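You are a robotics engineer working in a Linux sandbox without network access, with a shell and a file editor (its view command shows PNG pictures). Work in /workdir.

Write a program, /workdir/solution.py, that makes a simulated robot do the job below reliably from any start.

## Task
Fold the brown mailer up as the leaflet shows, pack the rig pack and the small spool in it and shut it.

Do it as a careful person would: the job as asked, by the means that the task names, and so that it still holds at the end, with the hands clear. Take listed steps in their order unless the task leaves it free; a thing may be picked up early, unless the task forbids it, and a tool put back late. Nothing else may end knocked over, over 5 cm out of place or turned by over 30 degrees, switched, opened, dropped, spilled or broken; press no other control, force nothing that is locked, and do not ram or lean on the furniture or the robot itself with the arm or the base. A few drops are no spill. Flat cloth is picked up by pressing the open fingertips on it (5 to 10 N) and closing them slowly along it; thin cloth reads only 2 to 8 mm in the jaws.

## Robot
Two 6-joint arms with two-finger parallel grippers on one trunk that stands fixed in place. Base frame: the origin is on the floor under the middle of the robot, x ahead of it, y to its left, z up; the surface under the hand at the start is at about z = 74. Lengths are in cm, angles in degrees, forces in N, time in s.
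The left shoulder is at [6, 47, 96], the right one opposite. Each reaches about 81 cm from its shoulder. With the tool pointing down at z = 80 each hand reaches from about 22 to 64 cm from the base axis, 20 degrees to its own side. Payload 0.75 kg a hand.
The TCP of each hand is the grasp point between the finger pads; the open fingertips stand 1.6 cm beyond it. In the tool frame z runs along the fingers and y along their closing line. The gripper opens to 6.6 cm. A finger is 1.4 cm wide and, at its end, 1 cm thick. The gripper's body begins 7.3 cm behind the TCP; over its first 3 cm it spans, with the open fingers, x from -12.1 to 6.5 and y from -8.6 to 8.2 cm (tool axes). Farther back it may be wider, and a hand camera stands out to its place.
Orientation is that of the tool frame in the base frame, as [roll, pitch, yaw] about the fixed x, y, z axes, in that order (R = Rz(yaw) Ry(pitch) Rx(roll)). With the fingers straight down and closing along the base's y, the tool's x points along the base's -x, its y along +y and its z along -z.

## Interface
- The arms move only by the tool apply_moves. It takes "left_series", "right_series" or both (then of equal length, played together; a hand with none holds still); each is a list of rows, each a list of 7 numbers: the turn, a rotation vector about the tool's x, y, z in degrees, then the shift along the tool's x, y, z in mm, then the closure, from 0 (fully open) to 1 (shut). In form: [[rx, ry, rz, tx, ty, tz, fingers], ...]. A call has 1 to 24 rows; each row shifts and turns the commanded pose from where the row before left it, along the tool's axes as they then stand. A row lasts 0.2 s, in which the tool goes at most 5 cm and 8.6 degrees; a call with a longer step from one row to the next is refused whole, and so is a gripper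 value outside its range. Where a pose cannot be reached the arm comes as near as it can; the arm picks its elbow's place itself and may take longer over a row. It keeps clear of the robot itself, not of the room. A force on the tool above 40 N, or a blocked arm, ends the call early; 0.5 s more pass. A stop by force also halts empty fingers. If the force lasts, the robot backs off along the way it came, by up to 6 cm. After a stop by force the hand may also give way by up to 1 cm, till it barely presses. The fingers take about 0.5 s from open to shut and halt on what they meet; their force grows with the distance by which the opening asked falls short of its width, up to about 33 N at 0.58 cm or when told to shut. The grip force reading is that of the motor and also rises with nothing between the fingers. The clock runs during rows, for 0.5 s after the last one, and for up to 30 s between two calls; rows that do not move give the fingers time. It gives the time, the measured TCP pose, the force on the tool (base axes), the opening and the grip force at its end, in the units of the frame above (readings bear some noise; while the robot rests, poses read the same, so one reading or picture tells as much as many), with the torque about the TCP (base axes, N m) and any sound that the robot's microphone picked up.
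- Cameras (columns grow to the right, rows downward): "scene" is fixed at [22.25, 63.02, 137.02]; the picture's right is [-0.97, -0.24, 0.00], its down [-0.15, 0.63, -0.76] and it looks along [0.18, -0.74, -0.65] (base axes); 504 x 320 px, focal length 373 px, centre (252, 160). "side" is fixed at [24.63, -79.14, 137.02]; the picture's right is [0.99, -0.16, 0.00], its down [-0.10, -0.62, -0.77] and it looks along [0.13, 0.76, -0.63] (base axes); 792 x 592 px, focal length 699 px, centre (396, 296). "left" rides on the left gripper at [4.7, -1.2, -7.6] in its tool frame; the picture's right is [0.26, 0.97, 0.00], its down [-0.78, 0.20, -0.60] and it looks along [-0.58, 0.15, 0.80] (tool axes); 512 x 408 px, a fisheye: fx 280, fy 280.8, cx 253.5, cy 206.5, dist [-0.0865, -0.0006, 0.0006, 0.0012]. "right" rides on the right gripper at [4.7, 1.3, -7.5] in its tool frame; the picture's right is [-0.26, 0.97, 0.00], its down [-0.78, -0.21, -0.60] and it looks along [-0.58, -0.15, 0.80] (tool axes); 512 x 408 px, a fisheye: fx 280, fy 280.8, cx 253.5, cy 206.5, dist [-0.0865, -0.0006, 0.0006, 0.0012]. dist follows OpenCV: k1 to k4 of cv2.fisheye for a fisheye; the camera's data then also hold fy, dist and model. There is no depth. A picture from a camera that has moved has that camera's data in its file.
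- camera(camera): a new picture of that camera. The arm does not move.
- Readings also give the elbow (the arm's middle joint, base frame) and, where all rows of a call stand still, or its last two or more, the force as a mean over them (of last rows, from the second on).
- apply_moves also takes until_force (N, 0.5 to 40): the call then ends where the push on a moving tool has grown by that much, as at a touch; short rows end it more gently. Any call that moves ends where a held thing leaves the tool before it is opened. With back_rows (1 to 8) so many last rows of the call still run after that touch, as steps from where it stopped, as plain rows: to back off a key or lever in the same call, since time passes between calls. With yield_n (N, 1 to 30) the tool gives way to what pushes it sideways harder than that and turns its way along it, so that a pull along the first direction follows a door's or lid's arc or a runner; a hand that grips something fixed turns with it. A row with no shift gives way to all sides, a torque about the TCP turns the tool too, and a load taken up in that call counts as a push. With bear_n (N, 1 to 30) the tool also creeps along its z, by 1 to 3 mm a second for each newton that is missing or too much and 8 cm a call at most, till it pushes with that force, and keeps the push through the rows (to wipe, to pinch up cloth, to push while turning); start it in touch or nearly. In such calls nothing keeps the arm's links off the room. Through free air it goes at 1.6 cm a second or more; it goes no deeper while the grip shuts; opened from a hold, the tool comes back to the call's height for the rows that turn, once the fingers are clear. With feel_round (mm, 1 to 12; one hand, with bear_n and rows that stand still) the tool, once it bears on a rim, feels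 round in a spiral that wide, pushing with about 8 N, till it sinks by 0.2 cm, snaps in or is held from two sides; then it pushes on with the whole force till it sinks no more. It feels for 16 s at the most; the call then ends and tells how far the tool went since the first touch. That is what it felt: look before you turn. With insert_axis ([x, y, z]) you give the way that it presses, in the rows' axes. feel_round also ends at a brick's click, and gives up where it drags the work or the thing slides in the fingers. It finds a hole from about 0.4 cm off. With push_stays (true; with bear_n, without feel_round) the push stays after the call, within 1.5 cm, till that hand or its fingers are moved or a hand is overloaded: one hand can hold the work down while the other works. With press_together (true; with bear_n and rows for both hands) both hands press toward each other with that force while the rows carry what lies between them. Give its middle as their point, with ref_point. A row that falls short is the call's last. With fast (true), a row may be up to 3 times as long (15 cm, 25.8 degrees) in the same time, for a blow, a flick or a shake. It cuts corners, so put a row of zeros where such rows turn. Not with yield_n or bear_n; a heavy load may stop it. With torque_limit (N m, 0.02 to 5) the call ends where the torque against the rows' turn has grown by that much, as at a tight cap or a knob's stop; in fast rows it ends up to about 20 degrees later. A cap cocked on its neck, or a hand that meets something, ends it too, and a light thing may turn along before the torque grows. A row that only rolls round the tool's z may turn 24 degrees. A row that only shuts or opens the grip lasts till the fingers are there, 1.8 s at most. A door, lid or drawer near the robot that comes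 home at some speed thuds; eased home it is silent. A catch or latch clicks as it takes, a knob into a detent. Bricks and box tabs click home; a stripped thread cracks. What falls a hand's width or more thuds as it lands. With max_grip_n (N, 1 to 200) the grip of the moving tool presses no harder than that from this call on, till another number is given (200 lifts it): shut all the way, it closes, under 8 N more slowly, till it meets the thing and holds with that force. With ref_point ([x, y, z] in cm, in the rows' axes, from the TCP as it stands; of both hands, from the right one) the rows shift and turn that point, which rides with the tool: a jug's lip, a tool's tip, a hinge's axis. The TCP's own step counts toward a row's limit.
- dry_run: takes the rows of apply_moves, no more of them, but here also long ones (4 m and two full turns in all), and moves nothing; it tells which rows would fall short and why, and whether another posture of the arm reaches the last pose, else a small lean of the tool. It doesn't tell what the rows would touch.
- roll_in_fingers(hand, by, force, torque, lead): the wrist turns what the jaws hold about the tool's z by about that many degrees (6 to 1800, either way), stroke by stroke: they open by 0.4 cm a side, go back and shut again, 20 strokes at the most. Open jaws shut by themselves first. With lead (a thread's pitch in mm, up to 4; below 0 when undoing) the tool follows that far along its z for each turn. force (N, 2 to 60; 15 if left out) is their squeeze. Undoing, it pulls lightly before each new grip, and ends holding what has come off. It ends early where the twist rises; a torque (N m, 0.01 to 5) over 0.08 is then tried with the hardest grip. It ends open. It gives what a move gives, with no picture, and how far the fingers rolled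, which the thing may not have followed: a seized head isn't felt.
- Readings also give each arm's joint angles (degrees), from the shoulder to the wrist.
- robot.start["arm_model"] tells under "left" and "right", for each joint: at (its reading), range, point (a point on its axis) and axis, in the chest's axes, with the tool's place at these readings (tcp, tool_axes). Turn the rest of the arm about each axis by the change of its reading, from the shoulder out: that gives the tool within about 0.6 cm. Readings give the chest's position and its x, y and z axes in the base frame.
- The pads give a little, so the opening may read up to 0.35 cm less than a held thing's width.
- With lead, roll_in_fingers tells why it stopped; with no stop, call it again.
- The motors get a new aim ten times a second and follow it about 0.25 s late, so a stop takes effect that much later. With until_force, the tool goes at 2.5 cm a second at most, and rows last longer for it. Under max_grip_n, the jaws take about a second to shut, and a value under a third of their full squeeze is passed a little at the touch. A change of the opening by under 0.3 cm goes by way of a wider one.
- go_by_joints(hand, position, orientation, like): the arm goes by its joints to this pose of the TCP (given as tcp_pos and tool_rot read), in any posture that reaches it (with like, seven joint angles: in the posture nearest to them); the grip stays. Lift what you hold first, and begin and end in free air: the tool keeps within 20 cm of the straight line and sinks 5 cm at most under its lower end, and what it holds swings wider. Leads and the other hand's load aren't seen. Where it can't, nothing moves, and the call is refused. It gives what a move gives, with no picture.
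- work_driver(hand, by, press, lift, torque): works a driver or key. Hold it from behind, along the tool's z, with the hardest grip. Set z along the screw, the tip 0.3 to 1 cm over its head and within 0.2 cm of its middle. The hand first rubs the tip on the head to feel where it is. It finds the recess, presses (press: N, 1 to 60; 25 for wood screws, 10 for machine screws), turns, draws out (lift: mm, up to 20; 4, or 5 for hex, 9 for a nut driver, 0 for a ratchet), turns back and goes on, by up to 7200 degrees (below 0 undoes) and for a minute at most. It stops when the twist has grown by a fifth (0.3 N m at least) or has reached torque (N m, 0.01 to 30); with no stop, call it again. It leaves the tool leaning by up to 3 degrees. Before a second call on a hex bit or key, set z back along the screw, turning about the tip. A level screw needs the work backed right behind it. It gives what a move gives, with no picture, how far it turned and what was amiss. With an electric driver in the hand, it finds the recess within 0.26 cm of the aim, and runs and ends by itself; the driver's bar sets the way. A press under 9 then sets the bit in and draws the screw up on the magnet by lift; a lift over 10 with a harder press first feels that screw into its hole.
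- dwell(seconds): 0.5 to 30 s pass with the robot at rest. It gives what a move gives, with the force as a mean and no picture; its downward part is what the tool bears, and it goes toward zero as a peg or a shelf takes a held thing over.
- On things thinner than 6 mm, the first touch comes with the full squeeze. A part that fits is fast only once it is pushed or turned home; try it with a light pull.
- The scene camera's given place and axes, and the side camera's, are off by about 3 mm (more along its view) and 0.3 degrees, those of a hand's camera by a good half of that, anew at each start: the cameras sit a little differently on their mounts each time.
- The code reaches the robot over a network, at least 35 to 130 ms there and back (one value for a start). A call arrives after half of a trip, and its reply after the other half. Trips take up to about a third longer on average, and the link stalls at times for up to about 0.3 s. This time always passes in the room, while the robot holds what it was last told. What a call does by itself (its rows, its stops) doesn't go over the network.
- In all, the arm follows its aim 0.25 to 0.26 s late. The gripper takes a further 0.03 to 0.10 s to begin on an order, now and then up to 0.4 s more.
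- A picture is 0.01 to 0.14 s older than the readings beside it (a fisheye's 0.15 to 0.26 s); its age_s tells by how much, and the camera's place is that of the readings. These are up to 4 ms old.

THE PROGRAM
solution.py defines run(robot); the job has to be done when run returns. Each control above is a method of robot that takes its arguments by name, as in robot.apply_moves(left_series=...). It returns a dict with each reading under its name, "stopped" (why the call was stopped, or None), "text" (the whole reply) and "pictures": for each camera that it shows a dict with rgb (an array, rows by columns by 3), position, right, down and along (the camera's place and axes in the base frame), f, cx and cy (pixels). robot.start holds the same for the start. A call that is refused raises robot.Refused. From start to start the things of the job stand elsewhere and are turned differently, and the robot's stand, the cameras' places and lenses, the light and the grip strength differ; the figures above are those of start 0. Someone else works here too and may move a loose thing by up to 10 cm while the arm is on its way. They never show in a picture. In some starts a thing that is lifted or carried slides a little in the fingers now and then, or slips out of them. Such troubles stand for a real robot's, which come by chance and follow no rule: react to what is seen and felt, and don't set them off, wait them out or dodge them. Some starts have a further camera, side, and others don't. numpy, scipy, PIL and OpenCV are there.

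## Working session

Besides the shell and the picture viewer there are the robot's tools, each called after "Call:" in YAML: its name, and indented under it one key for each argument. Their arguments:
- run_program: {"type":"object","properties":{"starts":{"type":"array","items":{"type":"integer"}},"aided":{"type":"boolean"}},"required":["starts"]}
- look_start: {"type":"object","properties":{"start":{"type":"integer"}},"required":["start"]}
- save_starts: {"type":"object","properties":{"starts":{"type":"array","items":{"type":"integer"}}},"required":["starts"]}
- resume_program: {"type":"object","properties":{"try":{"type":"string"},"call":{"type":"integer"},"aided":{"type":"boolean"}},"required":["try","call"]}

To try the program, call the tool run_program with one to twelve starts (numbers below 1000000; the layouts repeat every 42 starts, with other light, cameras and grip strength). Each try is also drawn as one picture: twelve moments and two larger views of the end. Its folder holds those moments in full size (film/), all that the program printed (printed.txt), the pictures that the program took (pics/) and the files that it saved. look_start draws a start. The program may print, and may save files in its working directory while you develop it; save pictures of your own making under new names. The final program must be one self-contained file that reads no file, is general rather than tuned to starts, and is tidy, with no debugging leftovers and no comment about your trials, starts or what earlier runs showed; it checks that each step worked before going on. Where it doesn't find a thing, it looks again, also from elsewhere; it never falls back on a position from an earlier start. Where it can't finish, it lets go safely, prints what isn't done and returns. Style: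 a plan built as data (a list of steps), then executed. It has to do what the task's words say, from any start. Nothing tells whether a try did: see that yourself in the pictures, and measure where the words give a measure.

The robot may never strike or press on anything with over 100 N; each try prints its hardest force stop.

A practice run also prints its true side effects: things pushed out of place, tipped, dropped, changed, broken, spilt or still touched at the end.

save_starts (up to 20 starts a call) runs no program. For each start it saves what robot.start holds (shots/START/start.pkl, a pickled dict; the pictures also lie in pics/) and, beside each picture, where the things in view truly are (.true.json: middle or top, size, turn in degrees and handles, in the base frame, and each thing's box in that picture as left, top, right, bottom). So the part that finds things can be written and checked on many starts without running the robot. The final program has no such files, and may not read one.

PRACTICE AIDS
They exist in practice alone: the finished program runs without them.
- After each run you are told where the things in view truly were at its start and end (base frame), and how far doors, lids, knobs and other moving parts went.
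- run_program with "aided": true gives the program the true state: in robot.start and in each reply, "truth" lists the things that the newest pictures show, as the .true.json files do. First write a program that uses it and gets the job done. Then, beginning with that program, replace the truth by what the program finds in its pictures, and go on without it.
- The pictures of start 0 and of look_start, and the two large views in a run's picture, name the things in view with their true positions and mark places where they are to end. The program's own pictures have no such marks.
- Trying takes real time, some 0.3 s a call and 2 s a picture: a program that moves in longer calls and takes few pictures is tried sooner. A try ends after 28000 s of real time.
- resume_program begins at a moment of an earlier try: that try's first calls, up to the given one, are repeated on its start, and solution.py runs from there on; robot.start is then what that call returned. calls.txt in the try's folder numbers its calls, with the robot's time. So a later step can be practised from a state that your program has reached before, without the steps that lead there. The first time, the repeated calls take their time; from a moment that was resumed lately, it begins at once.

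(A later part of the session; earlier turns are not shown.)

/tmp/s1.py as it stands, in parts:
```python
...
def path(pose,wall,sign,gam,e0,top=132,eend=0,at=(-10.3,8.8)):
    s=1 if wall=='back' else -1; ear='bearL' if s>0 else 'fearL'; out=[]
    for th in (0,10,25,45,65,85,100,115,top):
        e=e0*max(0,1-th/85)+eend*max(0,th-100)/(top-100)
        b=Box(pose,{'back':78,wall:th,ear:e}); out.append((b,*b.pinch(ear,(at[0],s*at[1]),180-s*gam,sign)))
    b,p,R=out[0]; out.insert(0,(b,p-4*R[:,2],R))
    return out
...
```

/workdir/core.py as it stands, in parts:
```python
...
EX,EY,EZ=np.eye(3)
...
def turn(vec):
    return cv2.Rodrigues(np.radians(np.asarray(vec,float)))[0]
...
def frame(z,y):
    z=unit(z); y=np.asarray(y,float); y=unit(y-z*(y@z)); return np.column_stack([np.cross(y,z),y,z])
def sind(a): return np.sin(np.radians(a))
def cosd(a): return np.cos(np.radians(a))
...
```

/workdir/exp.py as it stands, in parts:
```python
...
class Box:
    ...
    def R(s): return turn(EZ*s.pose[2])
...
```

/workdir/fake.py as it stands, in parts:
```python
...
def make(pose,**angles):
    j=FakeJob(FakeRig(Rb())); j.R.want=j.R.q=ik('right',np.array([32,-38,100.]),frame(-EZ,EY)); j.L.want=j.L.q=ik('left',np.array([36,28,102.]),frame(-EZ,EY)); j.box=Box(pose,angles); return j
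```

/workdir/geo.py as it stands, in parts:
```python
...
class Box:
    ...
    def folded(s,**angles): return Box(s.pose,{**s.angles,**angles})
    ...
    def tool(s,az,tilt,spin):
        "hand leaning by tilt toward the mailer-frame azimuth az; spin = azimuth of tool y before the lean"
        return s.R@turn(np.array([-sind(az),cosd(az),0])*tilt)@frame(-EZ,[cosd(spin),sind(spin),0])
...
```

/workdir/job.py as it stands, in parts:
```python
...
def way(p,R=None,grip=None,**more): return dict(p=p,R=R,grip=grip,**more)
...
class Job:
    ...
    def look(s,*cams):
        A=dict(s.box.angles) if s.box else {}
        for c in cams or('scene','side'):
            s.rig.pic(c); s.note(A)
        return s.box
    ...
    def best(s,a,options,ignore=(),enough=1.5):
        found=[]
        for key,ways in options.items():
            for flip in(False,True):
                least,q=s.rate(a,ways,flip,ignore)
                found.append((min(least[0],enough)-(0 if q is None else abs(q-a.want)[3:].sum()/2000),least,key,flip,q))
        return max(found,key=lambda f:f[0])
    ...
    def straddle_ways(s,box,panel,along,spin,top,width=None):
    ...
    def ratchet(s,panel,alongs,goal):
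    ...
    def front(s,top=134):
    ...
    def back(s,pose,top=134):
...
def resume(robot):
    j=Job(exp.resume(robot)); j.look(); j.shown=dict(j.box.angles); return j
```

```bash
cd /workdir; cat geo.py; cat job.py
```

```text
from core import *
def mirrored(points): return [(-x,y) for x,y in points[::-1]]
def both_sides(points): return points+mirrored(points)
PANELS={'base':both_sides([(8.83,-5.15),(8.83,5.15)]),'front':both_sides([(8.55,-10.95),(8.55,-5.15)]),'back':both_sides([(8.55,5.15),(8.55,10.95)]),
        'lid':both_sides([(7.85,10.95),(7.85,20.96)]),'tuck':both_sides([(7.3,20.96),(7.3,24),(7.0,25.1),(6.2,25.9),(5.1,26.2)])}
EAR=[(8.5,5.5),(13.1,5.5),(13.3,6),(13.3,9.2),(10.8,10.65),(8.5,10.8)]
for name,points in {'bear':EAR,'fear':[(x,-y) for x,y in EAR[::-1]],'outer':[(8.83,-5.3),(14.62,-5.3),(14.62,5.3),(8.83,5.3)],
        'top':[(14.62,-4.95),(15.31,-4.95),(15.31,4.95),(14.62,4.95)],'inner':[(15.31,-4.92),(20.95,-4.6),(20.95,4.6),(15.31,4.92)],
        'wing':[(7.68,11.1),(9,11.55),(10.3,12.4),(11.5,13.7),(12.7,15.5),(12.7,18.65),(7.68,20.4)]}.items():
    PANELS[name+'R'],PANELS[name+'L']=points,mirrored(points)
PANELS={k:np.array(v,float) for k,v in PANELS.items()}
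def sides(poly):
    t=np.roll(poly,-1,0)-poly; n=np.c_[t[:,1],-t[:,0]]/np.linalg.norm(t,axis=1)[:,None]
    return n,(n*poly).sum(1)
SIDES={k:sides(v) for k,v in PANELS.items()}
def shell(a,b,step=1.1):
    "points on the skin of the solid between two rectangles (x0, x1, y0, y1, z)"
    a,b=np.array(a,float),np.array(b,float); n=int(abs(b[4]-a[4])/step)+2; out=[]
    for i in range(n):
        x0,x1,y0,y1,z=a+(b-a)*i/(n-1)
        xs,ys=np.linspace(x0,x1,int((x1-x0)/step)+2),np.linspace(y0,y1,int((y1-y0)/step)+2)
        out+=[(x,y,z) for x in xs for y in ys if i in(0,n-1) or x in(xs[0],xs[-1]) or y in(ys[0],ys[-1])]
    return np.array(out)
BODY=np.vstack([shell((-2,2,-7.6,7.6,-9.4),(-2,2,-7.6,7.6,-11.6)),shell((-3,3,-2.6,2.6,-11.6),(-3,3,-2.6,2.6,-24),1.6),shell((3.5,6.3,-2.3,2.3,-9),(3.5,6.6,-2.3,2.3,-12)),
    shell((-10.9,-10.2,-2.3,2.3,-10),(-12.1,-6,-2.3,2.3,-12.2)),shell((-12.1,-3,-2.3,2.3,-12.6),(-7,-3,-2.3,2.3,-16.3),1.5)])
FINGER=np.vstack([shell((-.67,.67,0,.85,0),(-2.4,2.4,0,2.2,-6.3),.9),shell((-2.4,2.4,0,2.3,-7),(-2.2,2.2,0,2.5,-9))])
def hand_points(p,R,grip,skip=-1):
    f=FINGER[FINGER[:,2]<-skip]+[0,3.3*(1-grip),0]
    return np.vstack([BODY,f,f*[1,-1,1]])@R.T+p
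class Box:
    def __init__(s,pose,angles=None): s.pose=np.array(pose,float); s.angles=dict(angles or {}); s.R=turn(EZ*s.pose[2]); s.origin=np.array([*s.pose[:2],TABLE])
    def at(s,x,y,z): return s.R@[x,y,z]+s.origin
    def local(s,p): return (p-s.origin)@s.R
    def folded(s,**angles): return Box(s.pose,{**s.angles,**angles})
    def panel(s,name):
        R,t=place(name,s.angles); return s.R@R,s.at(*t)
    def tool(s,az,tilt,spin):
        "hand leaning by tilt toward the mailer-frame azimuth az; spin = azimuth of tool y before the lean"
        return s.R@turn(np.array([-sind(az),cosd(az),0])*tilt)@frame(-EZ,[cosd(spin),sind(spin),0])
    def gaps(s,points,ignore=()):
        out={}
        for name,(n,d) in SIDES.items():
            if name not in ignore:
                R,t=s.panel(name); q=(points-t)@R
                out[name]=np.hypot(np.maximum((q[:,:2]@n.T-d).max(1),0),np.maximum(abs(q[:,2])-.15,0)).min()
        return out
    def pinch(s,panel,at,az,sign=1):
        "tool lying in the panel's plane, coming from the flat azimuth az"
        R,t=s.panel(panel); return R@[*at,0]+t,frame(-R@[cosd(az),sind(az),0],sign*R[:,2])
def gaps(box,p,R,grip,skip=-1,ignore=(),foot=99):
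    P=hand_points(p,R,grip,skip); out=box.gaps(P,ignore)
    out['table']=P[:,2].min()-TABLE; out['robot']=np.maximum(P[:,0]-18.5,P[:,2]-84).min(); out['leaflet']=(foot+.25*(P[:,2]-TABLE)-P[:,0]).min()
    return out
def worst(G):
    k=min(G,key=G.get); return round(float(G[k]),1),k
def joints(h,poses,flip=False):
    q=None; out=[]
    for p,R in poses:
        n=ik(h,p-TIP*R[:,2],R,q)
        if n is None: return None
        if q is None and flip: n=flipped(n)
        if q is not None: n=q+wrap(n-q)
        q=n; out.append(q)
    return np.array(out)
def margin(Q): return -99 if Q is None else min((Q-LO).min(),(HI-Q).min(),Q[:,2].min()-18)
from geo import *
import exp
G=lambda w:float(np.clip(1-w/6.6,0,1))
def way(p,R=None,grip=None,**more): return dict(p=p,R=R,grip=grip,**more)
def arm_points(a,q,grip):
    "points on the hand and forearm"
    p,R=a.true(q); elbow=SH[a.name]+turn(EZ*SIGN[a.name]*q[0])@turn(EY*q[1])@[5.955,0,30]; wrist=p-21.6*R[:,2]
    return hand_points(p,R,grip)[::3],wrist+np.linspace(0,1,14)[:,None]*(elbow-wrist)
def apart(A,B):
    from scipy.spatial.distance import cdist
    return min(cdist(A[0],B[0]).min(),cdist(A[0],B[1]).min()-3.5,cdist(A[1],B[0]).min()-3.5,cdist(A[1],B[1]).min()-7)-1.5
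def raised(a,q,lift):
    "the same wrist angles with the wrist higher, drawn in where the arm would be stretched"
    if lift==0: return q
    p,R=fk(a.name,q); w=p-19.97*R[:,2]-SH[a.name]+lift*EZ
    w[:2]*=min(1,np.sqrt(max(56**2-w[2]**2,400))/np.hypot(*w[:2]))
    return np.r_[ik(a.name,w+SH[a.name]+19.97*R[:,2],R)[:3],q[3:]]
class Stuck(Exception): pass
class Job:
    foot=62
    def __init__(s,rig):
        s.rig=rig; s.L,s.R=rig.L,rig.R; s.box=None
    def look(s,*cams):
        A=dict(s.box.angles) if s.box else {}
        for c in cams or('scene','side'):
            s.rig.pic(c); s.note(A)
        return s.box
    def note(s,A=None):
        A=dict(s.box.angles) if A is None else A
        A.update({exp.NAMES.get(k,k):v for k,v in exp.angs(s.rig).items()}); m=exp.truth(s.rig).get('brown mailer')
        s.box=Box([*m['centre'][:2],m['yaw']] if m else s.box.pose,A)
        if m: s.tilt=m['tilt']; s.z=m['centre'][2]
    shown={}
    def rep(s,tag,a=None):
        s.note(); a=a or s.L; b=s.box; r=s.rig.r; new={k:v for k,v in b.angles.items() if abs(v-s.shown.get(k,0))>1.5}; s.shown={**s.shown,**new}
        print(tag,'%.0f'%r['time'],((a.now[0]-a.goal[0])@b.R).round(1),'w%.1f/%.0f'%(r[a.name+'_grip_width'],r[a.name+'_finger_force']),(r[a.name+'_ft_force']@b.R).round().astype(int),' '.join(f'{k}={v:.0f}' for k,v in new.items()),b.pose,f'TILT {s.tilt}' if s.tilt else '')
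    def other(s,a):
        o=s.R if a is s.L else s.L
        return arm_points(o,o.want,o.grip)
    def room(s,a,q,grip,box,other,skip=-1,ignore=()):
        out=gaps(box,*a.true(q),grip,skip,ignore,s.foot); out['arm']=apart(arm_points(a,q,grip),other)
        return worst(out)
    def rate(s,a,ways,flip,ignore=()):
        "the first posture of a move and how much room the whole move leaves"
        q=None; R=None; grip=a.grip; Q=[]; other=s.other(a); least=(9,'')
        for w in ways:
            p=p if w.get('p') is None else w['p']; R=R if w.get('R') is None else w['R']; grip=grip if w.get('grip') is None else w['grip']
            n=ik(a.name,p-a.cal[6:9]-TIP*R[:,2],R,None if q is None else q+a.cal[:6])
            if n is None: return (-9,'reach'),None
            n=(flipped(n) if q is None and flip else n)-a.cal[:6]
            q=n if q is None else q+wrap(n-q); Q.append((q,grip,w))
        J=np.array([q for q,_,_ in Q]); least=(round(min(margin(J)-2,abs(J[:,4]).min()-12)/5,1),'joints')
        if least[0]>0:
            for q,grip,w in Q: least=min(least,s.room(a,q,grip,w.get('box',s.box),other,w.get('skip',6.5),ignore))
        return least,J[0]
    def best(s,a,options,ignore=(),enough=1.5):
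        found=[]
        for key,ways in options.items():
            for flip in(False,True):
                least,q=s.rate(a,ways,flip,ignore)
                found.append((min(least[0],enough)-(0 if q is None else abs(q-a.want)[3:].sum()/2000),least,key,flip,q))
        return max(found,key=lambda f:f[0])
    def start(s,a,options,ignore=(),enough=1.5):
        "go to the beginning of the option that leaves most room"
        score,least,key,flip,q=s.best(a,options,ignore,enough); print('  choice',key,flip,least)
        if least[0]<0: raise Stuck('no room')
        s.travel(a,q,options[key][0].get('grip')); return key
    def travel(s,a,q,grip=None):
        grip=a.grip if grip is None else grip; other=s.other(a); found=[]
        room=lambda q,g:s.room(a,q,g,s.box,other)[0]
        ends=room(a.want,a.grip),room(q,grip)
        for up,down in((0,0),(4,4),(9,9),(15,15),(22,22),(30,30)):
            stops=[a.want,raised(a,a.want,up),raised(a,q,down),q]
            legs=[np.linspace(u,v,int(max(abs(v-u)*[2,2,2,1,1,1])/7)+2)[1:] for u,v in zip(stops,stops[1:])]
            path=np.vstack(legs); far=np.minimum(ends[0]-.3+np.abs(path-a.want).max(1)/10,ends[1]-.3+np.abs(path-q).max(1)/10)
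            slack=min(room(x,min(grip,a.grip))-min(2,f) for x,f in zip(path,far)); found.append((slack,legs))
            if slack>=0: break
        slack,legs=max(found,key=lambda f:f[0])
        if slack<0: print('  tight travel',slack)
        if slack<-1.5: raise Stuck('no way')
        rows=lambda leg,g:[(x,g,np.zeros(3)) for x in leg]
        if abs(np.vstack(legs)[:,4]).min()>15 and q[4]*a.want[4]>0:
            s.rig.play({a:rows(legs[0],a.grip)+rows(legs[1],grip)+rows(legs[2],grip)},max_grip_n=200)
        else:
            for leg in legs:
                if abs(leg[-1]-a.want).max()>.1: s.rig.jumpq(a,leg[-1])
            s.rig.play({a:rows([q]*2,grip)},max_grip_n=200)
    def go(s,a,*ways,**kw):
        r=s.rig.go(a,*ways,**kw)
        if r['stopped']: raise Stuck(r['stopped'])
        return r
    def wait(s,t): s.rig.take(s.rig.robot.dwell(seconds=t))

    def straddle_ways(s,box,panel,along,spin,top,width=None):
        hinge,az,length={'front':((along,-5.15),90,5.8),'bearL':((-8.5,along),0,4.8),'innerL':((-15.31,along),0,5.64),'innerR':((15.31,along),180,5.64)}[panel]
        angle=box.angles.get(panel,0); reach=length*cosd(angle)+.15*sind(angle); c=float(np.clip(6.15-reach,.45,.5+angle/25)); span=min(6.6,reach+c+.9)
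        n=box.R@[cosd(az),sind(az),0]; H=box.at(*hinge,0)
        def at(th,w,F,g,up=0,**k):
            u=n*cosd(th)-EZ*sind(th)
            p=H+(c+.85)*n+.3*EZ-(w/2+.85)*u if th>=0 else H+c*n+max(.3,(w+.85)*sind(-th))*EZ-w/2*u
            return way(p+up*EZ,box.tool(az,th,az+spin),g,push=-F*EZ,**k)
        w=reach+c-.3; g=G(w-1.1); width=width or w
        return ([at(-3,span,0,G(span),1.5+length*sind(angle)),at(-3,span,0,G(span),.6),at(-2.5,span,22,G(span),rows=3)],[at(-2.5,w,22,g,rows=2)],
                [at(th,width-.012*th,22,g) for th in np.arange(1,top+1,5.)],
                [at(top,width-.012*top,0,g,.3,rows=2),at(top-5,width-.012*top,0,0,1),at(0,6.6,0,0,1.5),at(0,6.6,0,0,6)])
    def ratchet(s,panel,alongs,goal):
        a=s.L
        for attempt in range(6):
            if s.box.angles.get(panel,0)>=goal: return
            key=s.start(a,{(x,spin,top):sum(s.straddle_ways(s.box,panel,x,spin,top),[]) for x in alongs for spin in(0,180) for top in(41,)},(panel,))
            down,squeeze,_,_=s.straddle_ways(s.box,panel,*key); box=s.box
            s.go(a,*down); s.go(a,*squeeze,max_grip_n=11)
            _,_,lift,leave=s.straddle_ways(box,panel,*key,s.rig.r['left_grip_width'])
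            s.go(a,*lift); s.rep('up'); s.go(a,*leave); s.look(); s.rep('left')
        raise Stuck('ratchet')
    def pinched(s,box,states,panel,at,edge,az,sign,slack=.9):
        """Ways to fork a panel of the box, to shut on it so that it turns to the first state, and to lead it through the other states."""
        first=states[0]; p,R=first.pinch(panel,at,az,sign); up=first.panel(panel)[0][:,2]
        tip=lambda b:b.pinch(panel,edge,az)[0]; depth=np.linalg.norm(np.subtract(edge,at)); shut=[]
        for b in [box]+between(box,first):
            w=depth*abs(np.tan(np.radians(first.angles[panel]-b.angles[panel])))
            shut.append(way(p+tip(b)-tip(first)+up*w/2,R,G(w+.3),box=b))
        w=(1-shut[0]['grip'])*6.6+2*slack; p=shut[0]['p']
        return ([way(p-(depth+2)*R[:,2],R,G(w)),way(p,R,G(w),skip=1.)],[dict(shut[0],rows=2)]+shut[1:]+[dict(grip=1,rows=2)],
                [way(*b.pinch(panel,at,az,sign),1,box=b) for b in states])
    def grasp(s,a,fork,shut):
        s.go(a,fork[1],free=True); s.rep('fork'); s.go(a,*shut,max_grip_n=200); s.rep('shut')
        if not .05<s.rig.r[a.name+'_grip_width']<1.4: raise Stuck('missed')
    def carry(s,pose):
        a=s.L; box=s.box; options={}
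        for e in(50,60,70):
            for az in(180,200,160):
                for sign in(1,-1):
                    first=box.folded(bearL=max(e,box.angles['bearL']))
                    options[e,az,sign]=s.pinched(box,[first]+between(first,Box(pose,first.angles)),'bearL',(-10.9,7.7),(-13.3,7.7),az,sign)
        fork,shut,lead=options[s.start(a,{k:v[0]+v[2][::3] for k,v in options.items()},('bearL',))]
        s.grasp(a,fork,shut); s.go(a,*lead); s.rep('carried'); s.release(a); s.look(); s.rep('left')
    def front(s,top=134):
        a=s.L; box=s.box; options={}
        for e in(55,65,75,85):
            for x in(5.5,-5.5):
                for sign in(1,-1):
                    first=box.folded(front=e)
                    options[e,x,sign]=s.pinched(box,[first]+between(first,box.folded(front=top)),'front',(x,-8.5),(x,-10.95),270,sign)
        key=s.start(a,{k:v[0]+v[2][::3]+v[2][-1:] for k,v in options.items()},('front',)); fork,shut,lead=options[key]
        s.grasp(a,fork,shut); s.go(a,*lead); s.wait(3.5); s.rep('over')
        s.go(a,*[way(*b.pinch('front',(key[1],-8.5),270,key[2])) for b in between(box.folded(front=top),box.folded(front=80))]); s.release(a); s.look(); s.rep('left')
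    def back(s,pose,top=134):
        a=s.L; box=s.box; options={}; at=(-10.3,8.8); far=[max(box.pose[0],39),box.pose[1],-67]
        for gam in(33,):
            for sign in(1,-1):
                first=box.folded(bearL=56); up=Box(far,box.angles).folded(back=95,bearL=0); over=up.folded(back=top,bearL=-15); rest=up.folded(back=80,bearL=0)
                out=[first]+between(first,up)+between(up,over); home=between(over,up)+between(up,rest)+between(rest,Box(pose,rest.angles))
                options[gam,sign]=s.pinched(box,out+home,'bearL',at,(-12.9,8.8),180-gam,sign)
        fork,shut,lead=options[s.start(a,{k:v[0]+v[2][::3] for k,v in options.items()},('bearL',))]
        s.grasp(a,fork,shut); s.go(a,*lead[:len(out)]); s.wait(3.5); s.look(); s.rep('over')
        s.go(a,*lead[len(out):]); s.release(a); s.look(); s.rep('left')
    def release(s,a,back=5,gap=2.8):
        s.go(a,dict(grip=G(gap),rows=2)); p,R=a.goal; s.go(a,way(p-back*R[:,2]))
    def hold(s,side):
        "the right hand presses the base down with both fingertips, at the end away from the side that is folded"
        a=s.R; box=s.box; sx=SIDE[side]; options={}
        for tilt in(20,30,38):
            for turned in(0,15,30):
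                to=(SH['right']-box.origin)@box.R; az=(0 if sx<0 else 180)-turned*np.sign(to[1]*sx)
                R=box.tool(az,tilt,az-90); p=box.at(-sx*5.8,-.7,.3+.67*sind(tilt))
                options[tilt,turned]=[way(p+9*EZ,R,G(4.4)),way(p+.8*EZ),way(p,push=-24*EZ,rows=3)]
        ways=options[s.start(a,options,('base',))]
        s.go(a,ways[1],free=True); s.go(a,ways[2]); s.rep('hold',a)
    def let_go(s):
        a=s.R; p,R=a.goal; s.go(a,way(p+.5*EZ,push=0*EZ,rows=2),way(p+9*EZ),way(p+9*EZ-8*R[:,2]))
    def ear(s,ear,top=155):
        a=s.L; box=s.box; sx=SIDE[ear[-1]]; sy=1 if ear[0]=='b' else -1; begin=box.angles.get(ear,0); options={}
        mirror=lambda az:az if sx<0 else 180-az
        for lean in((180,15),(215,25),(250,25)):
            for spin in range(0,360,45):
                def at(e,off=0):
                    k=np.clip((e-15)/55,0,1) if sy>0 else 1
                    R=box.tool(mirror(180+(lean[0]-180)*k),48+(lean[1]-48)*k,spin); b=box.folded(**{ear:e})
                    return way(touching(b,ear,(sx*11.9,sy*7.6),R,off),R,1,box=b)
                first,last=at(begin,1.2),at(80,1)
                options[lean,spin]=([way(first['p']-6*first['R'][:,2],first['R'],1),first]+[at(e) for e in np.linspace(begin,top,14)],
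                                    [at(e) for e in np.linspace(top,90,6)]+[last,way(last['p']-6*last['R'][:,2])])
        push,back=options[s.start(a,{k:(v[0]+v[1])[::2] for k,v in options.items()},(ear,))]
        s.go(a,*push[1:]); s.wait(3); s.look(); s.rep('over'); s.go(a,*back); s.look(); s.rep('left')
    def side_ways(s,side,along,spin,lean):
        box=s.box; sx=SIDE[side]; out=0 if sx>0 else 180; inward=box.R@[-sx,0,0]; begin=box.angles.get('inner'+side,0)+box.angles.get('top'+side,0); ways=[]
        keys=np.array([[box.angles.get('outer'+side,0),begin,lean,0],[45,begin+12,lean,0],[80,begin+25,lean,3],[90,90,20,5.6],[90,110,12,5],[90,135,3,3.9],[90,160,0,2.4],[90,176,0,1.3]])
        for t in np.arange(0,len(keys)-.9,.25):
            outer,fold,tilt,w=[np.interp(t,range(len(keys)),k) for k in keys.T]
            top=max(0,(fold-begin)/(180-begin)*90); b=box.folded(**{'outer'+side:outer,'top'+side:top,'inner'+side:fold-top})
            R=box.tool(out,tilt,spin); across=R[:,1]*np.sign(R[:,1]@inward)
            p=touching(b,'inner'+side,(sx*19,along),R,0,FINGER*[1,np.sign(R[:,1]@inward),1])
            ways.append(way(p-across*w/2,R,G(w),box=b))
        first=ways[0]['p']-1.2*inward
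        return [way(first+5*EZ,ways[0]['R'],1),way(first)]+ways
    def side(s,side):
        a=s.L; options={(along,spin,lean):s.side_ways(side,along,spin,lean) for along in(-1.2,) for spin in(0,180) for lean in(25,)}
        ways=options[s.start(a,{k:v[::2] for k,v in options.items()},tuple(n+side for n in('outer','top','inner')))]
        for lo,hi in((1,7),(7,11),(11,15),(15,19),(19,23),(23,27),(27,99)):
            s.go(a,*ways[lo:hi]); s.look(); s.rep(f'side {hi}')
        s.go(a,dict(grip=1,rows=4)); s.look(); s.rep('squeeze')
        s.go(a,dict(grip=G(3),rows=4)); s.look(); s.rep('open')
        s.go(a,way(a.goal[0]+9*EZ)); s.look(); s.rep('left')
SIDE={'L':-1,'R':1}
def touching(box,panel,at,R,off=0,finger=None):
    "the fingertip place from which the finger touches the panel's outer face near a point"
    finger=np.vstack([FINGER,FINGER*[1,-1,1]]) if finger is None else finger
    P,t=box.panel(panel); n,d=SIDES[panel]; q=finger@R.T@P+[*at,0]
    over=(q[:,:2]@n.T-d).max(1)<0
    return P@[*at,-.15-off-q[over,2].max()]+t
def between(a,b,n=None):
    "states from box a to box b"
    keys=set(a.angles)|set(b.angles); d={k:b.angles.get(k,0)-a.angles.get(k,0) for k in keys}; move=b.pose-a.pose
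    n=n or int(max([np.hypot(*move[:2])/1.5,abs(move[2])/4]+[abs(v)/5 for v in d.values()]))+1
    return [Box(a.pose+move*i/n,{k:a.angles.get(k,0)+d[k]*i/n for k in keys}) for i in range(1,n+1)]
def resume(robot):
    j=Job(exp.resume(robot)); j.look(); j.shown=dict(j.box.angles); return j
```

```bash
cd /workdir; cat exp.py; cat fake.py; cat /tmp/s3.py; cat solution.py; cat last.sh; cat tools/common.py; ls runs | tail -5; ls ck
```

```text
from core import *
import os
class Box:
    def __init__(s,pose): s.pose=np.array(pose,float)
    @property
    def R(s): return turn(EZ*s.pose[2])
    def at(s,x,y,z): return s.R@[x,y,z]+[s.pose[0],s.pose[1],TABLE]
    def local(s,p): return s.R.T@(p-[s.pose[0],s.pose[1],TABLE])
    def tool(s,az,tilt,spin):
        "hand leaning by tilt toward the mailer-frame azimuth az; spin = azimuth of tool y before the lean"
        R0=frame(-EZ,[cosd(spin),sind(spin),0])
        return s.R@turn(np.array([-sind(az),cosd(az),0])*tilt)@R0
def truth(rig):
    return {t['name']:t for t in rig.r.get('truth') or []}
def boxtruth(rig):
    m=truth(rig)['brown mailer']; return Box([*m['centre'][:2],m['yaw']])
def show(rig,a,box,tag=''):
    T=truth(rig); m=T.get('brown mailer')
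    ang={''.join(w[0] for w in n[13:].split()):t['now'] for n,t in T.items() if 'now' in t and abs(t['now'])>0.9}
    print(tag,a.name[0],'want',box.local(a.goal[0]),'is',box.local(a.now[0]),'F',(box.R.T@rig.r[a.name+'_ft_force']).round(0),ang,(box.local(np.array(m['centre'])).round(1),round(m['yaw']-box.pose[2]),m['tilt']) if m else '')
def save(rig,name,**kw):
    pickle.dump((rig,kw),open(f'/workdir/ck/{name}.pkl','wb')); print('CHECKPOINT',name,'call',rig.calls)
def load(robot,name):
    rig,kw=pickle.load(open(f'/workdir/ck/{name}.pkl','rb')); rig.robot=robot; rig.log=[]; return rig,kw
def survey(rig,box):
    for a,o,sg in ((rig.L,rig.R,1),(rig.R,rig.L,-1)):
        az=180 if sg>0 else 0; shots=[]
        rig.jump(o,[32,-sg*38,100],frame(-EZ,EY))
        for k,(x,y,z,daz,tilt,spin) in enumerate([(9,-4,16,0,15,180),(8,-4,9,0,40,180),(5,-6,14,50,30,150),(12,-2,11,-40,30,210),(10,-5,12,20,25,230),(12,-3,15,0,35,130)]):
            p,R=box.at(-sg*x,y,z),box.tool(az+sg*daz,tilt,spin)
            if k==0: rig.jump(a,p,R)
            else: rig.go(a,(p,R,0),free=True); show(rig,a,box)
            pic=rig.pic(a.name); c,n,cov=fit_flat(rig.camera_of(pic),box.pose,a.now[0]); shots.append((pic,c,cov))
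            e=calibrate(rig,a,shots); print(n,e[-1])
        print(a.cal,'\n',e,'\n',a.edge)
def angs(rig):
    return {''.join(w[0] for w in n[13:].split()):t['now'] for n,t in truth(rig).items() if 'now' in t}
def resume(robot,name='s1',rise=2):
    "calibration from a checkpoint, commanded poses resynchronised"
    old,kw=pickle.load(open(f'/workdir/ck/{name}.pkl','rb')); rig=Rig(robot)
    for h,a in rig.arms.items():
        a.cal=old.arms[h].cal; a.grip=float(np.clip(1-robot.start[h+'_grip_width']/6.6,0,1))
    rig.take(dict(robot.start,stopped=None,text='time')); rig.calls=0
    for a in rig.arms.values():
        p,R=a.now; rig.jump(a,p+rise*EZ,R)
    return rig
G=lambda w:float(np.clip(1-w/6.6,0,1))
def straddle(rig,a,box,hinge,az,reach,top,spin,rep,press=22,grip=11,rate=5.,c=.45):
    "hinge: point (X,Y); az: inward direction; reach: horizontal distance hinge-edge"
    n=box.R@[cosd(az),sind(az),0]; H=box.at(*hinge,0)
    def pose(th,w):
        Rt=box.tool(az,th,spin); u=n*cosd(th)-EZ*sind(th)
        if th>=0: return H+(c+.85)*n+.3*EZ-(w/2+.85)*u,Rt
        return H+c*n+max(.3,(w+.85)*sind(-th))*EZ-w/2*u,Rt
    def way(th,w,F,g,up=0,**k):
        p,Rt=pose(th,w); return dict(p=p+up*EZ,R=Rt,push=-F*EZ,grip=g,**k)
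    w0=min(6.6,reach+c+.8)
    rig.go(a,way(-3,w0,0,G(w0),max(1.5,6.3-reach)),way(-3,w0,0,G(w0),.6),way(-2.5,w0,press,G(w0),rows=3)); rep('flat')
    w=reach+.15; g=G(w-1.1)
    rig.go(a,way(-2.5,w,press,g,rows=2),max_grip_n=grip); rep('squeeze')
    w=rig.r[a.name+'_grip_width']
    rig.go(a,*[way(th,w-.012*th,press,g) for th in np.arange(1,top+1,rate)]); rep('up')
    w-=.012*top
    rig.go(a,way(top,w,0,g,.3,rows=2),way(top-5,w,0,0,1),way(0,6.6,0,0,1.5)); rep('open')
NAMES={'fw':'front','bw':'back','l':'lid','tf':'tuck','lfe':'fearL','rfe':'fearR','lbe':'bearL','rbe':'bearR','llw':'wingL','rlw':'wingR','low':'outerL','row':'outerR','lwt':'topL','rwt':'topR','liw':'innerL','riw':'innerR'}
class Seen:
    "newest true values"
    def __init__(s,rig): s.rig=rig; s.A={}; s.box=None
    def update(s):
        for k,v in angs(s.rig).items(): s.A[NAMES.get(k,k)]=v
        m=truth(s.rig).get('brown mailer')
        if m: s.box=Box([*m['centre'][:2],m['yaw']]); s.tilt=m['tilt']
        return s
    def look(s,*cams):
        for c in cams or ('side',): s.rig.pic(c); s.update()
        return s.box
    def rep(s,tag,a=None):
        s.update(); a=a or s.rig.L; b=s.box; r=s.rig.r
        print(tag,'%.0f'%r['time'],b.R.T@(a.now[0]-a.goal[0]),'w',r[a.name+'_grip_width'],r[a.name+'_finger_force'],(b.R.T@r[a.name+'_ft_force']).round(0),' '.join(f'{k}={v:.0f}' for k,v in s.A.items() if abs(v)>1.5),b.pose,s.tilt or '')
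def pinch_pose(box,panel,angles,at,az,sign=1,off=0):
    "tool lying in the panel's plane, coming from the flat azimuth az"
    R,t=place(panel,angles); d=R@[cosd(az),sind(az),0]
    return box.at(*(R@[*at,off]+t)),box.R@frame(-d,sign*R[:,2])
def straddle2(rig,a,box,hinge,az,length,phi,top,spin,rep,press=22,grip=11,c=.5,end=90,back=15):
    "lift by the edge, then turn back while squeezing"
    n=box.R@[cosd(az),sind(az),0]; H=box.at(*hinge,0); reach=length*cosd(phi)
    def pose(th,w):
        Rt=box.tool(az,th,spin); u=n*cosd(th)-EZ*sind(th)
        if th>=0: return H+(c+.85)*n+.3*EZ-(w/2+.85)*u,Rt
        return H+c*n+max(.3,(w+.85)*sind(-th))*EZ-w/2*u,Rt
    def way(th,w,F,g,up=0,**k):
        p,Rt=pose(th,w); return dict(p=p+up*EZ,R=Rt,push=-F*EZ,grip=g,**k)
    w0=min(6.6,reach+c+.8)
    rig.go(a,way(-3,w0,0,G(w0),max(1.5,6.3-reach)),way(-3,w0,0,G(w0),.6),way(-2.5,w0,press,G(w0),rows=3),max_grip_n=200); rep('flat')
    w=reach+c-.3; g=G(w-1.1)
    rig.go(a,way(-2.5,w,press,g,rows=2),max_grip_n=grip); rep('squeeze')
    w=rig.r[a.name+'_grip_width']
    rig.go(a,*[way(th,w-.012*th,press,g) for th in np.arange(1,top+1,5.)]); rep('up')
    W=lambda th,f:(c+.85)*cosd(th)-.85+length*cosd(f-th)
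    f0=phi+top+12
    for lo,hi in((0,.5),(.5,1)):
        ws=[]
        for k in np.linspace(lo,hi,6)[1:]:
            th=top+(back-top)*min(1,k*1.3); w=W(th,f0+(end-f0)*k); ws.append(way(th,w,press,G(w-.9)))
        rig.go(a,*ws); rep('back')
    rig.take(rig.robot.dwell(seconds=2))
    rig.go(a,way(back,w,0,G(w-.9),.3,rows=2),way(5,w,0,G(5),.8),way(0,5,0,G(5),1.5),way(0,5,0,G(5),6),max_grip_n=200); rep('open')
"kinematic stand-in for quick offline checks of reach and room"
from job import *
import pickle,job
class FakeRig(Rig):
    def take(s,r): pass
    def play(s,paths,free=False,**kw):
        for a,p in paths.items():
            a.want,a.grip,a.push=p[-1]; a.q=a.want.copy(); s.r[a.name+'_grip_width']=max(.2,6.6*(1-a.grip)+(1.1 if kw.get('max_grip_n')==11 else 0)); s.rows=getattr(s,'rows',0)+len(p)
        s.r['stopped']=None; return s.r
    def jumpq(s,a,q): a.want=q; a.q=q.copy(); print('   jump',a.name,q.round())
class Rb:
    start=pickle.load(open('/workdir/shots/0/start.pkl','rb'))
    def dwell(s,**k): pass
class FakeJob(Job):
    def look(s,*c): return s.box
    def rep(s,*a): pass
    def note(s,*a): pass
def make(pose,**angles):
    j=FakeJob(FakeRig(Rb())); j.R.want=j.R.q=ik('right',np.array([32,-38,100.]),frame(-EZ,EY)); j.L.want=j.L.q=ik('left',np.array([36,28,102.]),frame(-EZ,EY)); j.box=Box(pose,angles); return j
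import sys; sys.path.insert(0,'/workdir')
from fake import *
def t(f,*a):
    try: f(*a)
    except Exception as e: print('  FAIL',repr(e))
j=make((36.5,16.7,-86),front=75,back=75); j.foot=66
t(j.hold,'L'); t(j.ear,'fearL'); j.box=j.box.folded(fearL=92); t(j.ear,'bearL'); j.box=j.box.folded(bearL=92); t(j.let_go)
print(j.best(j.L,{(x,spin):sum(j.straddle_ways(j.box,'innerL',x,spin,41),[]) for x in(-2.6,) for spin in(0,180)},('innerL','topL')))
j.box=j.box.folded(innerL=42); t(j.hold,'L'); t(j.side,'L')
for w in j.side_ways('L',-1.2,0,25)[::2]: print(j.box.local(w['p']),w['grip'])
import sys; sys.path.insert(0,'/workdir')
from job import *
def run(robot):
    j=resume(robot); j.foot=66
    try:
        j.front(); j.back((36,17,-85))
    except Stuck as e: print('STUCK',e); j.look()
#!/bin/bash
d=$(ls -d /workdir/runs/* | tail -1); echo $d; grep -v '^\.\.\.\.' $d/printed.txt | cut -c1-${1:-220}
import json,glob,pickle,numpy as np,cv2
def load(s):
    d=pickle.load(open(f'/workdir/shots/{s}/start.pkl','rb'))
    T={}
    for f in glob.glob(f'/workdir/shots/{s}/pics/*.true.json'):
        for t in json.load(open(f))['things']: T[t['name']]=t
    return d,T
def project(c,P):
    R=np.array([c['right'],c['down'],c['along']]); q=(np.asarray(P)-np.array(c['position']))@R.T
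    if c.get('model')=='fisheye':
        r=np.hypot(q[...,0],q[...,1])+1e-9; th=np.arctan2(r,q[...,2]); k=c['dist']; t2=th*th
        d=th*(1+t2*(k[0]+t2*(k[1]+t2*(k[2]+t2*k[3]))))/r
        return np.stack([c['cx']+c['f']*d*q[...,0],c['cy']+c['fy']*d*q[...,1]],-1)
    return np.stack([c['cx']+c['f']*q[...,0]/q[...,2],c['cy']+c['f']*q[...,1]/q[...,2]],-1)
def loadpic(path):
    c=json.load(open(path[:-4]+'.json')); c['rgb']=cv2.imread(path)[...,::-1].copy()
    for k in ('position','right','down','along'): c[k]=np.array(c[k])
    return c
036_start0
037_start0
038_start0
039_start0
040_start0
grip.pkl
s0.pkl
s0b.pkl
s0c.pkl
s1.pkl
s1c.pkl
s1h.pkl
s2.pkl
```

View /workdir/start0/pics/000_side.png

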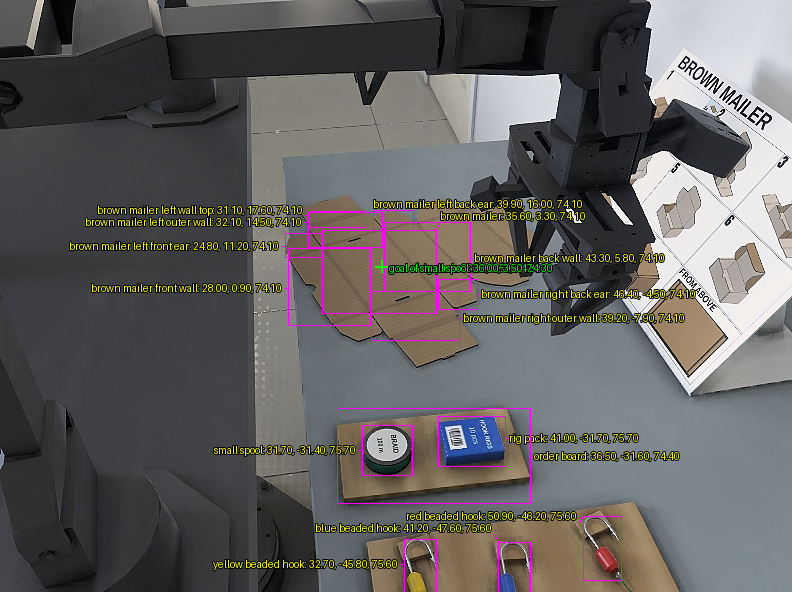

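```bash
cd /workdir; ./last.sh; ls runs/040_start0 runs/040_start0/pics | head -40; tail -5 runs/040_start0/calls.txt | cut -c1-200
```

```text
/workdir/runs/040_start0
  choice (85, 5.5, 1) False (1.2, 'table')
fork 170 [-0.1  0.   0.4] w6.6/0 [-6 -1 18]  [ 37.7  20.8 -63. ] 
   !! ['stopped in row 15 (left hand): the held thing left the tool; the comma']
shut 176 [0.2 0.1 0.1] w0.3/33 [-2 -1  3] front=84 [ 38.2  20.6 -64. ] TILT 1
over 183 [ 0.1  0.  -0.1] w0.3/33 [-2 -1  2] front=134 [ 38.2  20.6 -64. ] 
left 188 [ 0.1 -0.  -0. ] w2.8/0 [ 0  1 -2] front=76 [ 38.1  20.6 -63. ] 
  choice (33, -1) True (0.3, 'table')
fork 194 [-0.4  0.5  0.5] w2.8/0 [-8  5 19] wingL=23 [ 38.1  20.6 -63. ] 
shut 197 [ 0.4 -0.2  0.3] w0.1/33 [ 0 -1 -3] bearL=54 [ 38.2  19.8 -64. ] TILT 1
over 208 [ 0.4 -0.   0.3] w0.1/33 [3 2 6] back=135 bearL=-13 [ 39.7  20.4 -69. ] 
left 214 [ 0.3 -0.1  0.1] w2.8/0 [ 0  2 -2] back=74 bearL=1 [ 36.5  16.7 -86. ] 
runs/040_start0:
calls.txt
film
film.png
pics
printed.txt
solution.py

runs/040_start0/pics:
142_side.json
142_side.png
145_scene.json
145_scene.png
146_side.json
146_side.png
159_scene.json
159_scene.png
160_side.json
160_side.png
169_scene.json
169_scene.png
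170_side.json
170_side.png
174_scene.json
174_scene.png
175_side.json
175_side.png
136 212.3 s apply_moves
137 213.3 s apply_moves
138 214.4 s apply_moves
139 214.5 s camera
140 214.6 s camera
```

```bash
cd /workdir; python - <<'E'
import re
s=open('geo.py').read()
s=s.replace('''    def tool(s,az,tilt,spin):
        "hand leaning by tilt toward the mailer-frame azimuth az; spin = azimuth of tool y before the lean"
        return s.R@turn(np.array([-sind(az),cosd(az),0])*tilt)@frame(-EZ,[cosd(spin),sind(spin),0])''','''    def tool(s,az,tilt,spin,lean=0):
        "hand leaning by tilt toward the mailer-frame azimuth az; spin = azimuth of tool y before that; lean raises the wide side of the hand"
        return s.R@turn(np.array([-sind(az),cosd(az),0])*tilt)@frame(-EZ,[cosd(spin),sind(spin),0])@turn(-EY*lean)''')
open('geo.py','w').write(s)
s=open('job.py').read()
s=s.replace("def straddle_ways(s,box,panel,along,spin,top,width=None):","def straddle_ways(s,box,panel,along,spin,top,lean,width=None):")
s=s.replace("return way(p+up*EZ,box.tool(az,th,az+spin),g,push=-F*EZ,**k)","return way(p+(up+.67*abs(sind(lean)))*EZ,box.tool(az,th,az+spin,lean),g,push=-F*EZ,**k)")
s=s.replace("def ratchet(s,panel,alongs,goal):","def ratchet(s,panel,alongs,goal,leans=(0,)):")
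s=s.replace("{(x,spin,top):sum(s.straddle_ways(s.box,panel,x,spin,top),[]) for x in alongs for spin in(0,180) for top in(41,)}","{(x,spin,41,lean):sum(s.straddle_ways(s.box,panel,x,spin,41,lean),[]) for x in alongs for spin in(0,180) for lean in leans}")
s=s.replace("def front(s,top=134):","def front(s,top=146):").replace("(x,-8.5),(x,-10.95)","(x,-9.2),(x,-10.95)").replace("(key[1],-8.5)","(key[1],-9.2)")
s=s.replace("def back(s,pose,top=134):","def back(s,pose,top=152,bent=-30):").replace("over=up.folded(back=top,bearL=-15)","over=up.folded(back=top,bearL=bent)")
s=s.replace("for gam in(33,):","for gam in(25,33,40):")
open('job.py','w').write(s)
E
cat > /tmp/s4.py <<'E'
import sys; sys.path.insert(0,'/workdir')
from fake import *
def t(f,*a):
    try: f(*a)
    except Exception as e: print('  FAIL',repr(e))
for top in (140,146,150):
    j=make((37.7,20.8,-63),front=42,bearL=42); j.foot=66
    t(j.front,top)
for top,bent in((134,-15),(152,-25),(152,-35),(152,-45)):
    j=make((38.1,20.6,-63),front=85,bearL=42); j.foot=66
    t(j.back,(36,17,-88),top,bent)
j=make((36.5,16.7,-86),front=86,back=86,fearL=92,bearL=92); j.foot=66
for lean in (0,15,25,35):
  for spin in(0,180):
    print(lean,spin,j.best(j.L,{(x,spin):sum(j.straddle_ways(j.box,'innerL',x,spin,41,lean),[]) for x in(-2.6,) },('innerL','topL')))
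E
time python /tmp/s4.py
```

```text
  choice (65, 5.5, 1) False (1.8, 'fearR')
  choice (65, 5.5, 1) False (1.1, 'back')
  choice (55, 5.5, 1) False (0.0, 'back')
  choice (25, -1) True (0.5, 'table')
   jump left [  -5.   32.  110. -135.  -62.  164.]
  choice (25, -1) True (0.5, 'table')
   jump left [  -5.   32.  110. -135.  -62.  164.]
  choice (25, -1) True (0.5, 'table')
   jump left [  -5.   32.  110. -135.  -62.  164.]
  choice (25, -1) True (0.5, 'table')
   jump left [  -5.   32.  110. -135.  -62.  164.]
0 0 (np.float64(-0.12462848635112024), (0.0, 'fearL'), (-2.6, 0), False, array([  23.03,   15.78,  134.27,    5.57,   28.7 , -157.82]))
0 180 (np.float64(-0.034628486351120244), (0.0, 'lid'), (-2.6, 180), False, array([ 23.03,  15.78, 134.27,   5.57,  28.7 ,  22.18]))
15 0 (np.float64(-0.12223692568079324), (0.0, 'tuck'), (-2.6, 0), False, array([  18.8 ,   22.5 ,  123.06,   11.44,   47.81, -166.28]))
15 180 (np.float64(-0.6665650725301063), (np.float64(-0.6), 'joints'), (-2.6, 180), False, array([ 29.17,  11.78, 144.45, -31.  ,  11.12,  63.38]))
25 0 (np.float64(-0.11823197498564121), (0.0, 'lid'), (-2.6, 0), False, array([  16.79,   28.16,  115.34,   12.99,   59.83, -168.74]))
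25 180 (np.float64(-0.11897551537617583), (0.0, 'fearL'), (-2.6, 180), True, array([ 34.55,  12.04, 150.22,  73.44, -13.65, -36.29]))
35 0 (np.float64(-0.1137070952825504), (0.0, 'back'), (-2.6, 0), False, array([  15.28,   34.42,  107.56,   14.04,   71.35, -170.16]))
35 180 (np.float64(-0.10166726796991668), (0.0, 'fearL'), (-2.6, 180), True, array([ 40.96,  15.52, 154.71,  52.18, -28.34,  -8.25]))
real	0m5.830s
user	0m5.708s
sys	0m0.128s
```

```bash
cd /workdir; cat runs/017_start0/solution.py; cut -c1-200 runs/017_start0/printed.txt | tail -32
```

```text
import sys; sys.path.insert(0,'/workdir')
from exp import *
def run(robot):
    rig,kw=load(robot,'s1'); box=kw['box']; L,R=rig.L,rig.R
    Rt=box.tool(0,38,180); H=np.array([5.8,0,.3+drop(Rt,1)])
    rig.go(R,(box.at(*H)+4*EZ,Rt,1),(box.at(*H)+.7*EZ,),free=True)
    rig.go(R,dict(p=box.at(*H),push=[0,0,-18],rows=2)); show(rig,R,box)
    rig.go(L,(box.at(-17,2,8),box.tool(0,0,180))); rig.pic('left'); save(rig,'s1h',box=box)
    for tx,ty in((25,4),(0,4),(-15,4),(12,4),(0,0),(0,10)):
        box=boxtruth(rig)
        Rt=box.R@rot(EY,-ty)@box.R.T@box.tool(270,tx,180); side=Rt[:,1]*np.sign(Rt[:,1]@box.R[:,0])
        low=.67*abs(sind(tx))+.85*sind(ty); at=lambda x,z:box.at(x,2.2,z+low)+3.3*side
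        def rep():
            A=angs(rig); a,b,c=A.get('low',0),A.get('lwt',0),A.get('liw',0); e=box.local(L.now[0]-3.3*side)-[0,0,low]; F=box.R.T@rig.r['left_ft_force']
            return '[%.2f %.2f|%.2f F%.0f %.0f]'%(e[0],e[2],5.8*sind(a)+.7*sind(a+b)+5.65*sind(a+b+c),-F[0],F[2])
        rig.go(L,(at(-21.6,4),Rt,0),(at(-21.6,.9),)); o=[]
        F=box.R@[8,0,0]
        rig.go(L,dict(p=at(-21.4,0),push=[0,0,-1]),dict(p=at(-20.95,0),push=F,rows=2)); o.append(rep())
        for z in(.15,.3,.5,.8,1.2):
            rig.go(L,dict(p=at(-20.95,z),push=F)); o.append(rep())
        print(tx,ty,*o)
        rig.go(L,dict(p=at(-22,1.5),push=[0,0,0]),(at(-22,4),),(at(-20,4),),(at(-20,1),),dict(p=at(-20,.3),push=[0,0,-3]),dict(p=at(-20,3),push=[0,0,0]))
 r want [5.8  0.   0.79] is [ 5.81 -0.13  0.72] F [ 4. -2. 20.] {} (array([-0.3,  0.2,  0.1]), 0, 0)
CHECKPOINT s1h call 40
25 4 [-20.90 0.02|0.00 F15 7] [-20.88 0.02|0.00 F8 0] [-20.89 0.05|0.04 F5 -2] [-20.90 0.21|0.20 F7 -2] [-20.88 0.49|0.48 F9 -1] [-20.83 0.96|0.95 F6 -2]
0 4 [-21.04 0.03|0.28 F13 5] [-21.00 0.05|0.30 F13 -2] [-21.02 0.08|0.35 F6 -2] [-21.00 0.28|0.57 F9 -2] [-21.01 0.62|0.90 F9 -2] [-20.96 0.97|1.27 F7 -2]
-15 4 [-21.07 -0.03|0.18 F14 5] [-21.08 -0.04|0.18 F10 -2] [-21.07 0.07|0.26 F9 -2] [-21.05 0.24|0.43 F7 -2] [-21.05 0.52|0.72 F10 -1] [-20.99 0.85|1.08 F7 -1]
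12 4 [-20.98 0.01|0.24 F14 6] [-20.97 0.03|0.24 F13 -1] [-20.96 0.08|0.30 F7 -1] [-20.96 0.28|0.52 F8 -3] [-20.93 0.53|0.78 F9 -2] [-20.89 1.05|1.28 F7 -1]
0 0 [-21.04 0.33|0.14 F18 14] [-21.01 0.28|0.10 F16 19] [-21.01 0.28|0.09 F13 14] [-20.99 0.37|0.18 F12 -2] [-20.96 0.43|0.26 F8 -2] [-20.22 1.18|0.23 F-1 -1]
0 10 [-21.08 0.03|0.21 F14 10] [-21.07 0.05|0.21 F12 4] [-21.10 0.03|0.23 F7 -3] [-21.09 0.13|0.32 F13 -2] [-21.06 0.48|0.67 F6 -2] [-21.05 0.92|1.13 F6 -2]
```

```bash
cd /workdir; cat > solution.py <<'E'
import sys; sys.path.insert(0,'/workdir')
from job import *
def run(robot):
    j=resume(robot); j.foot=66
    try:
        j.front(146); j.back((36,17,-85),152,-30)
    except Stuck as e: print('STUCK',e); j.look()
E
```

```text
(no output)
```

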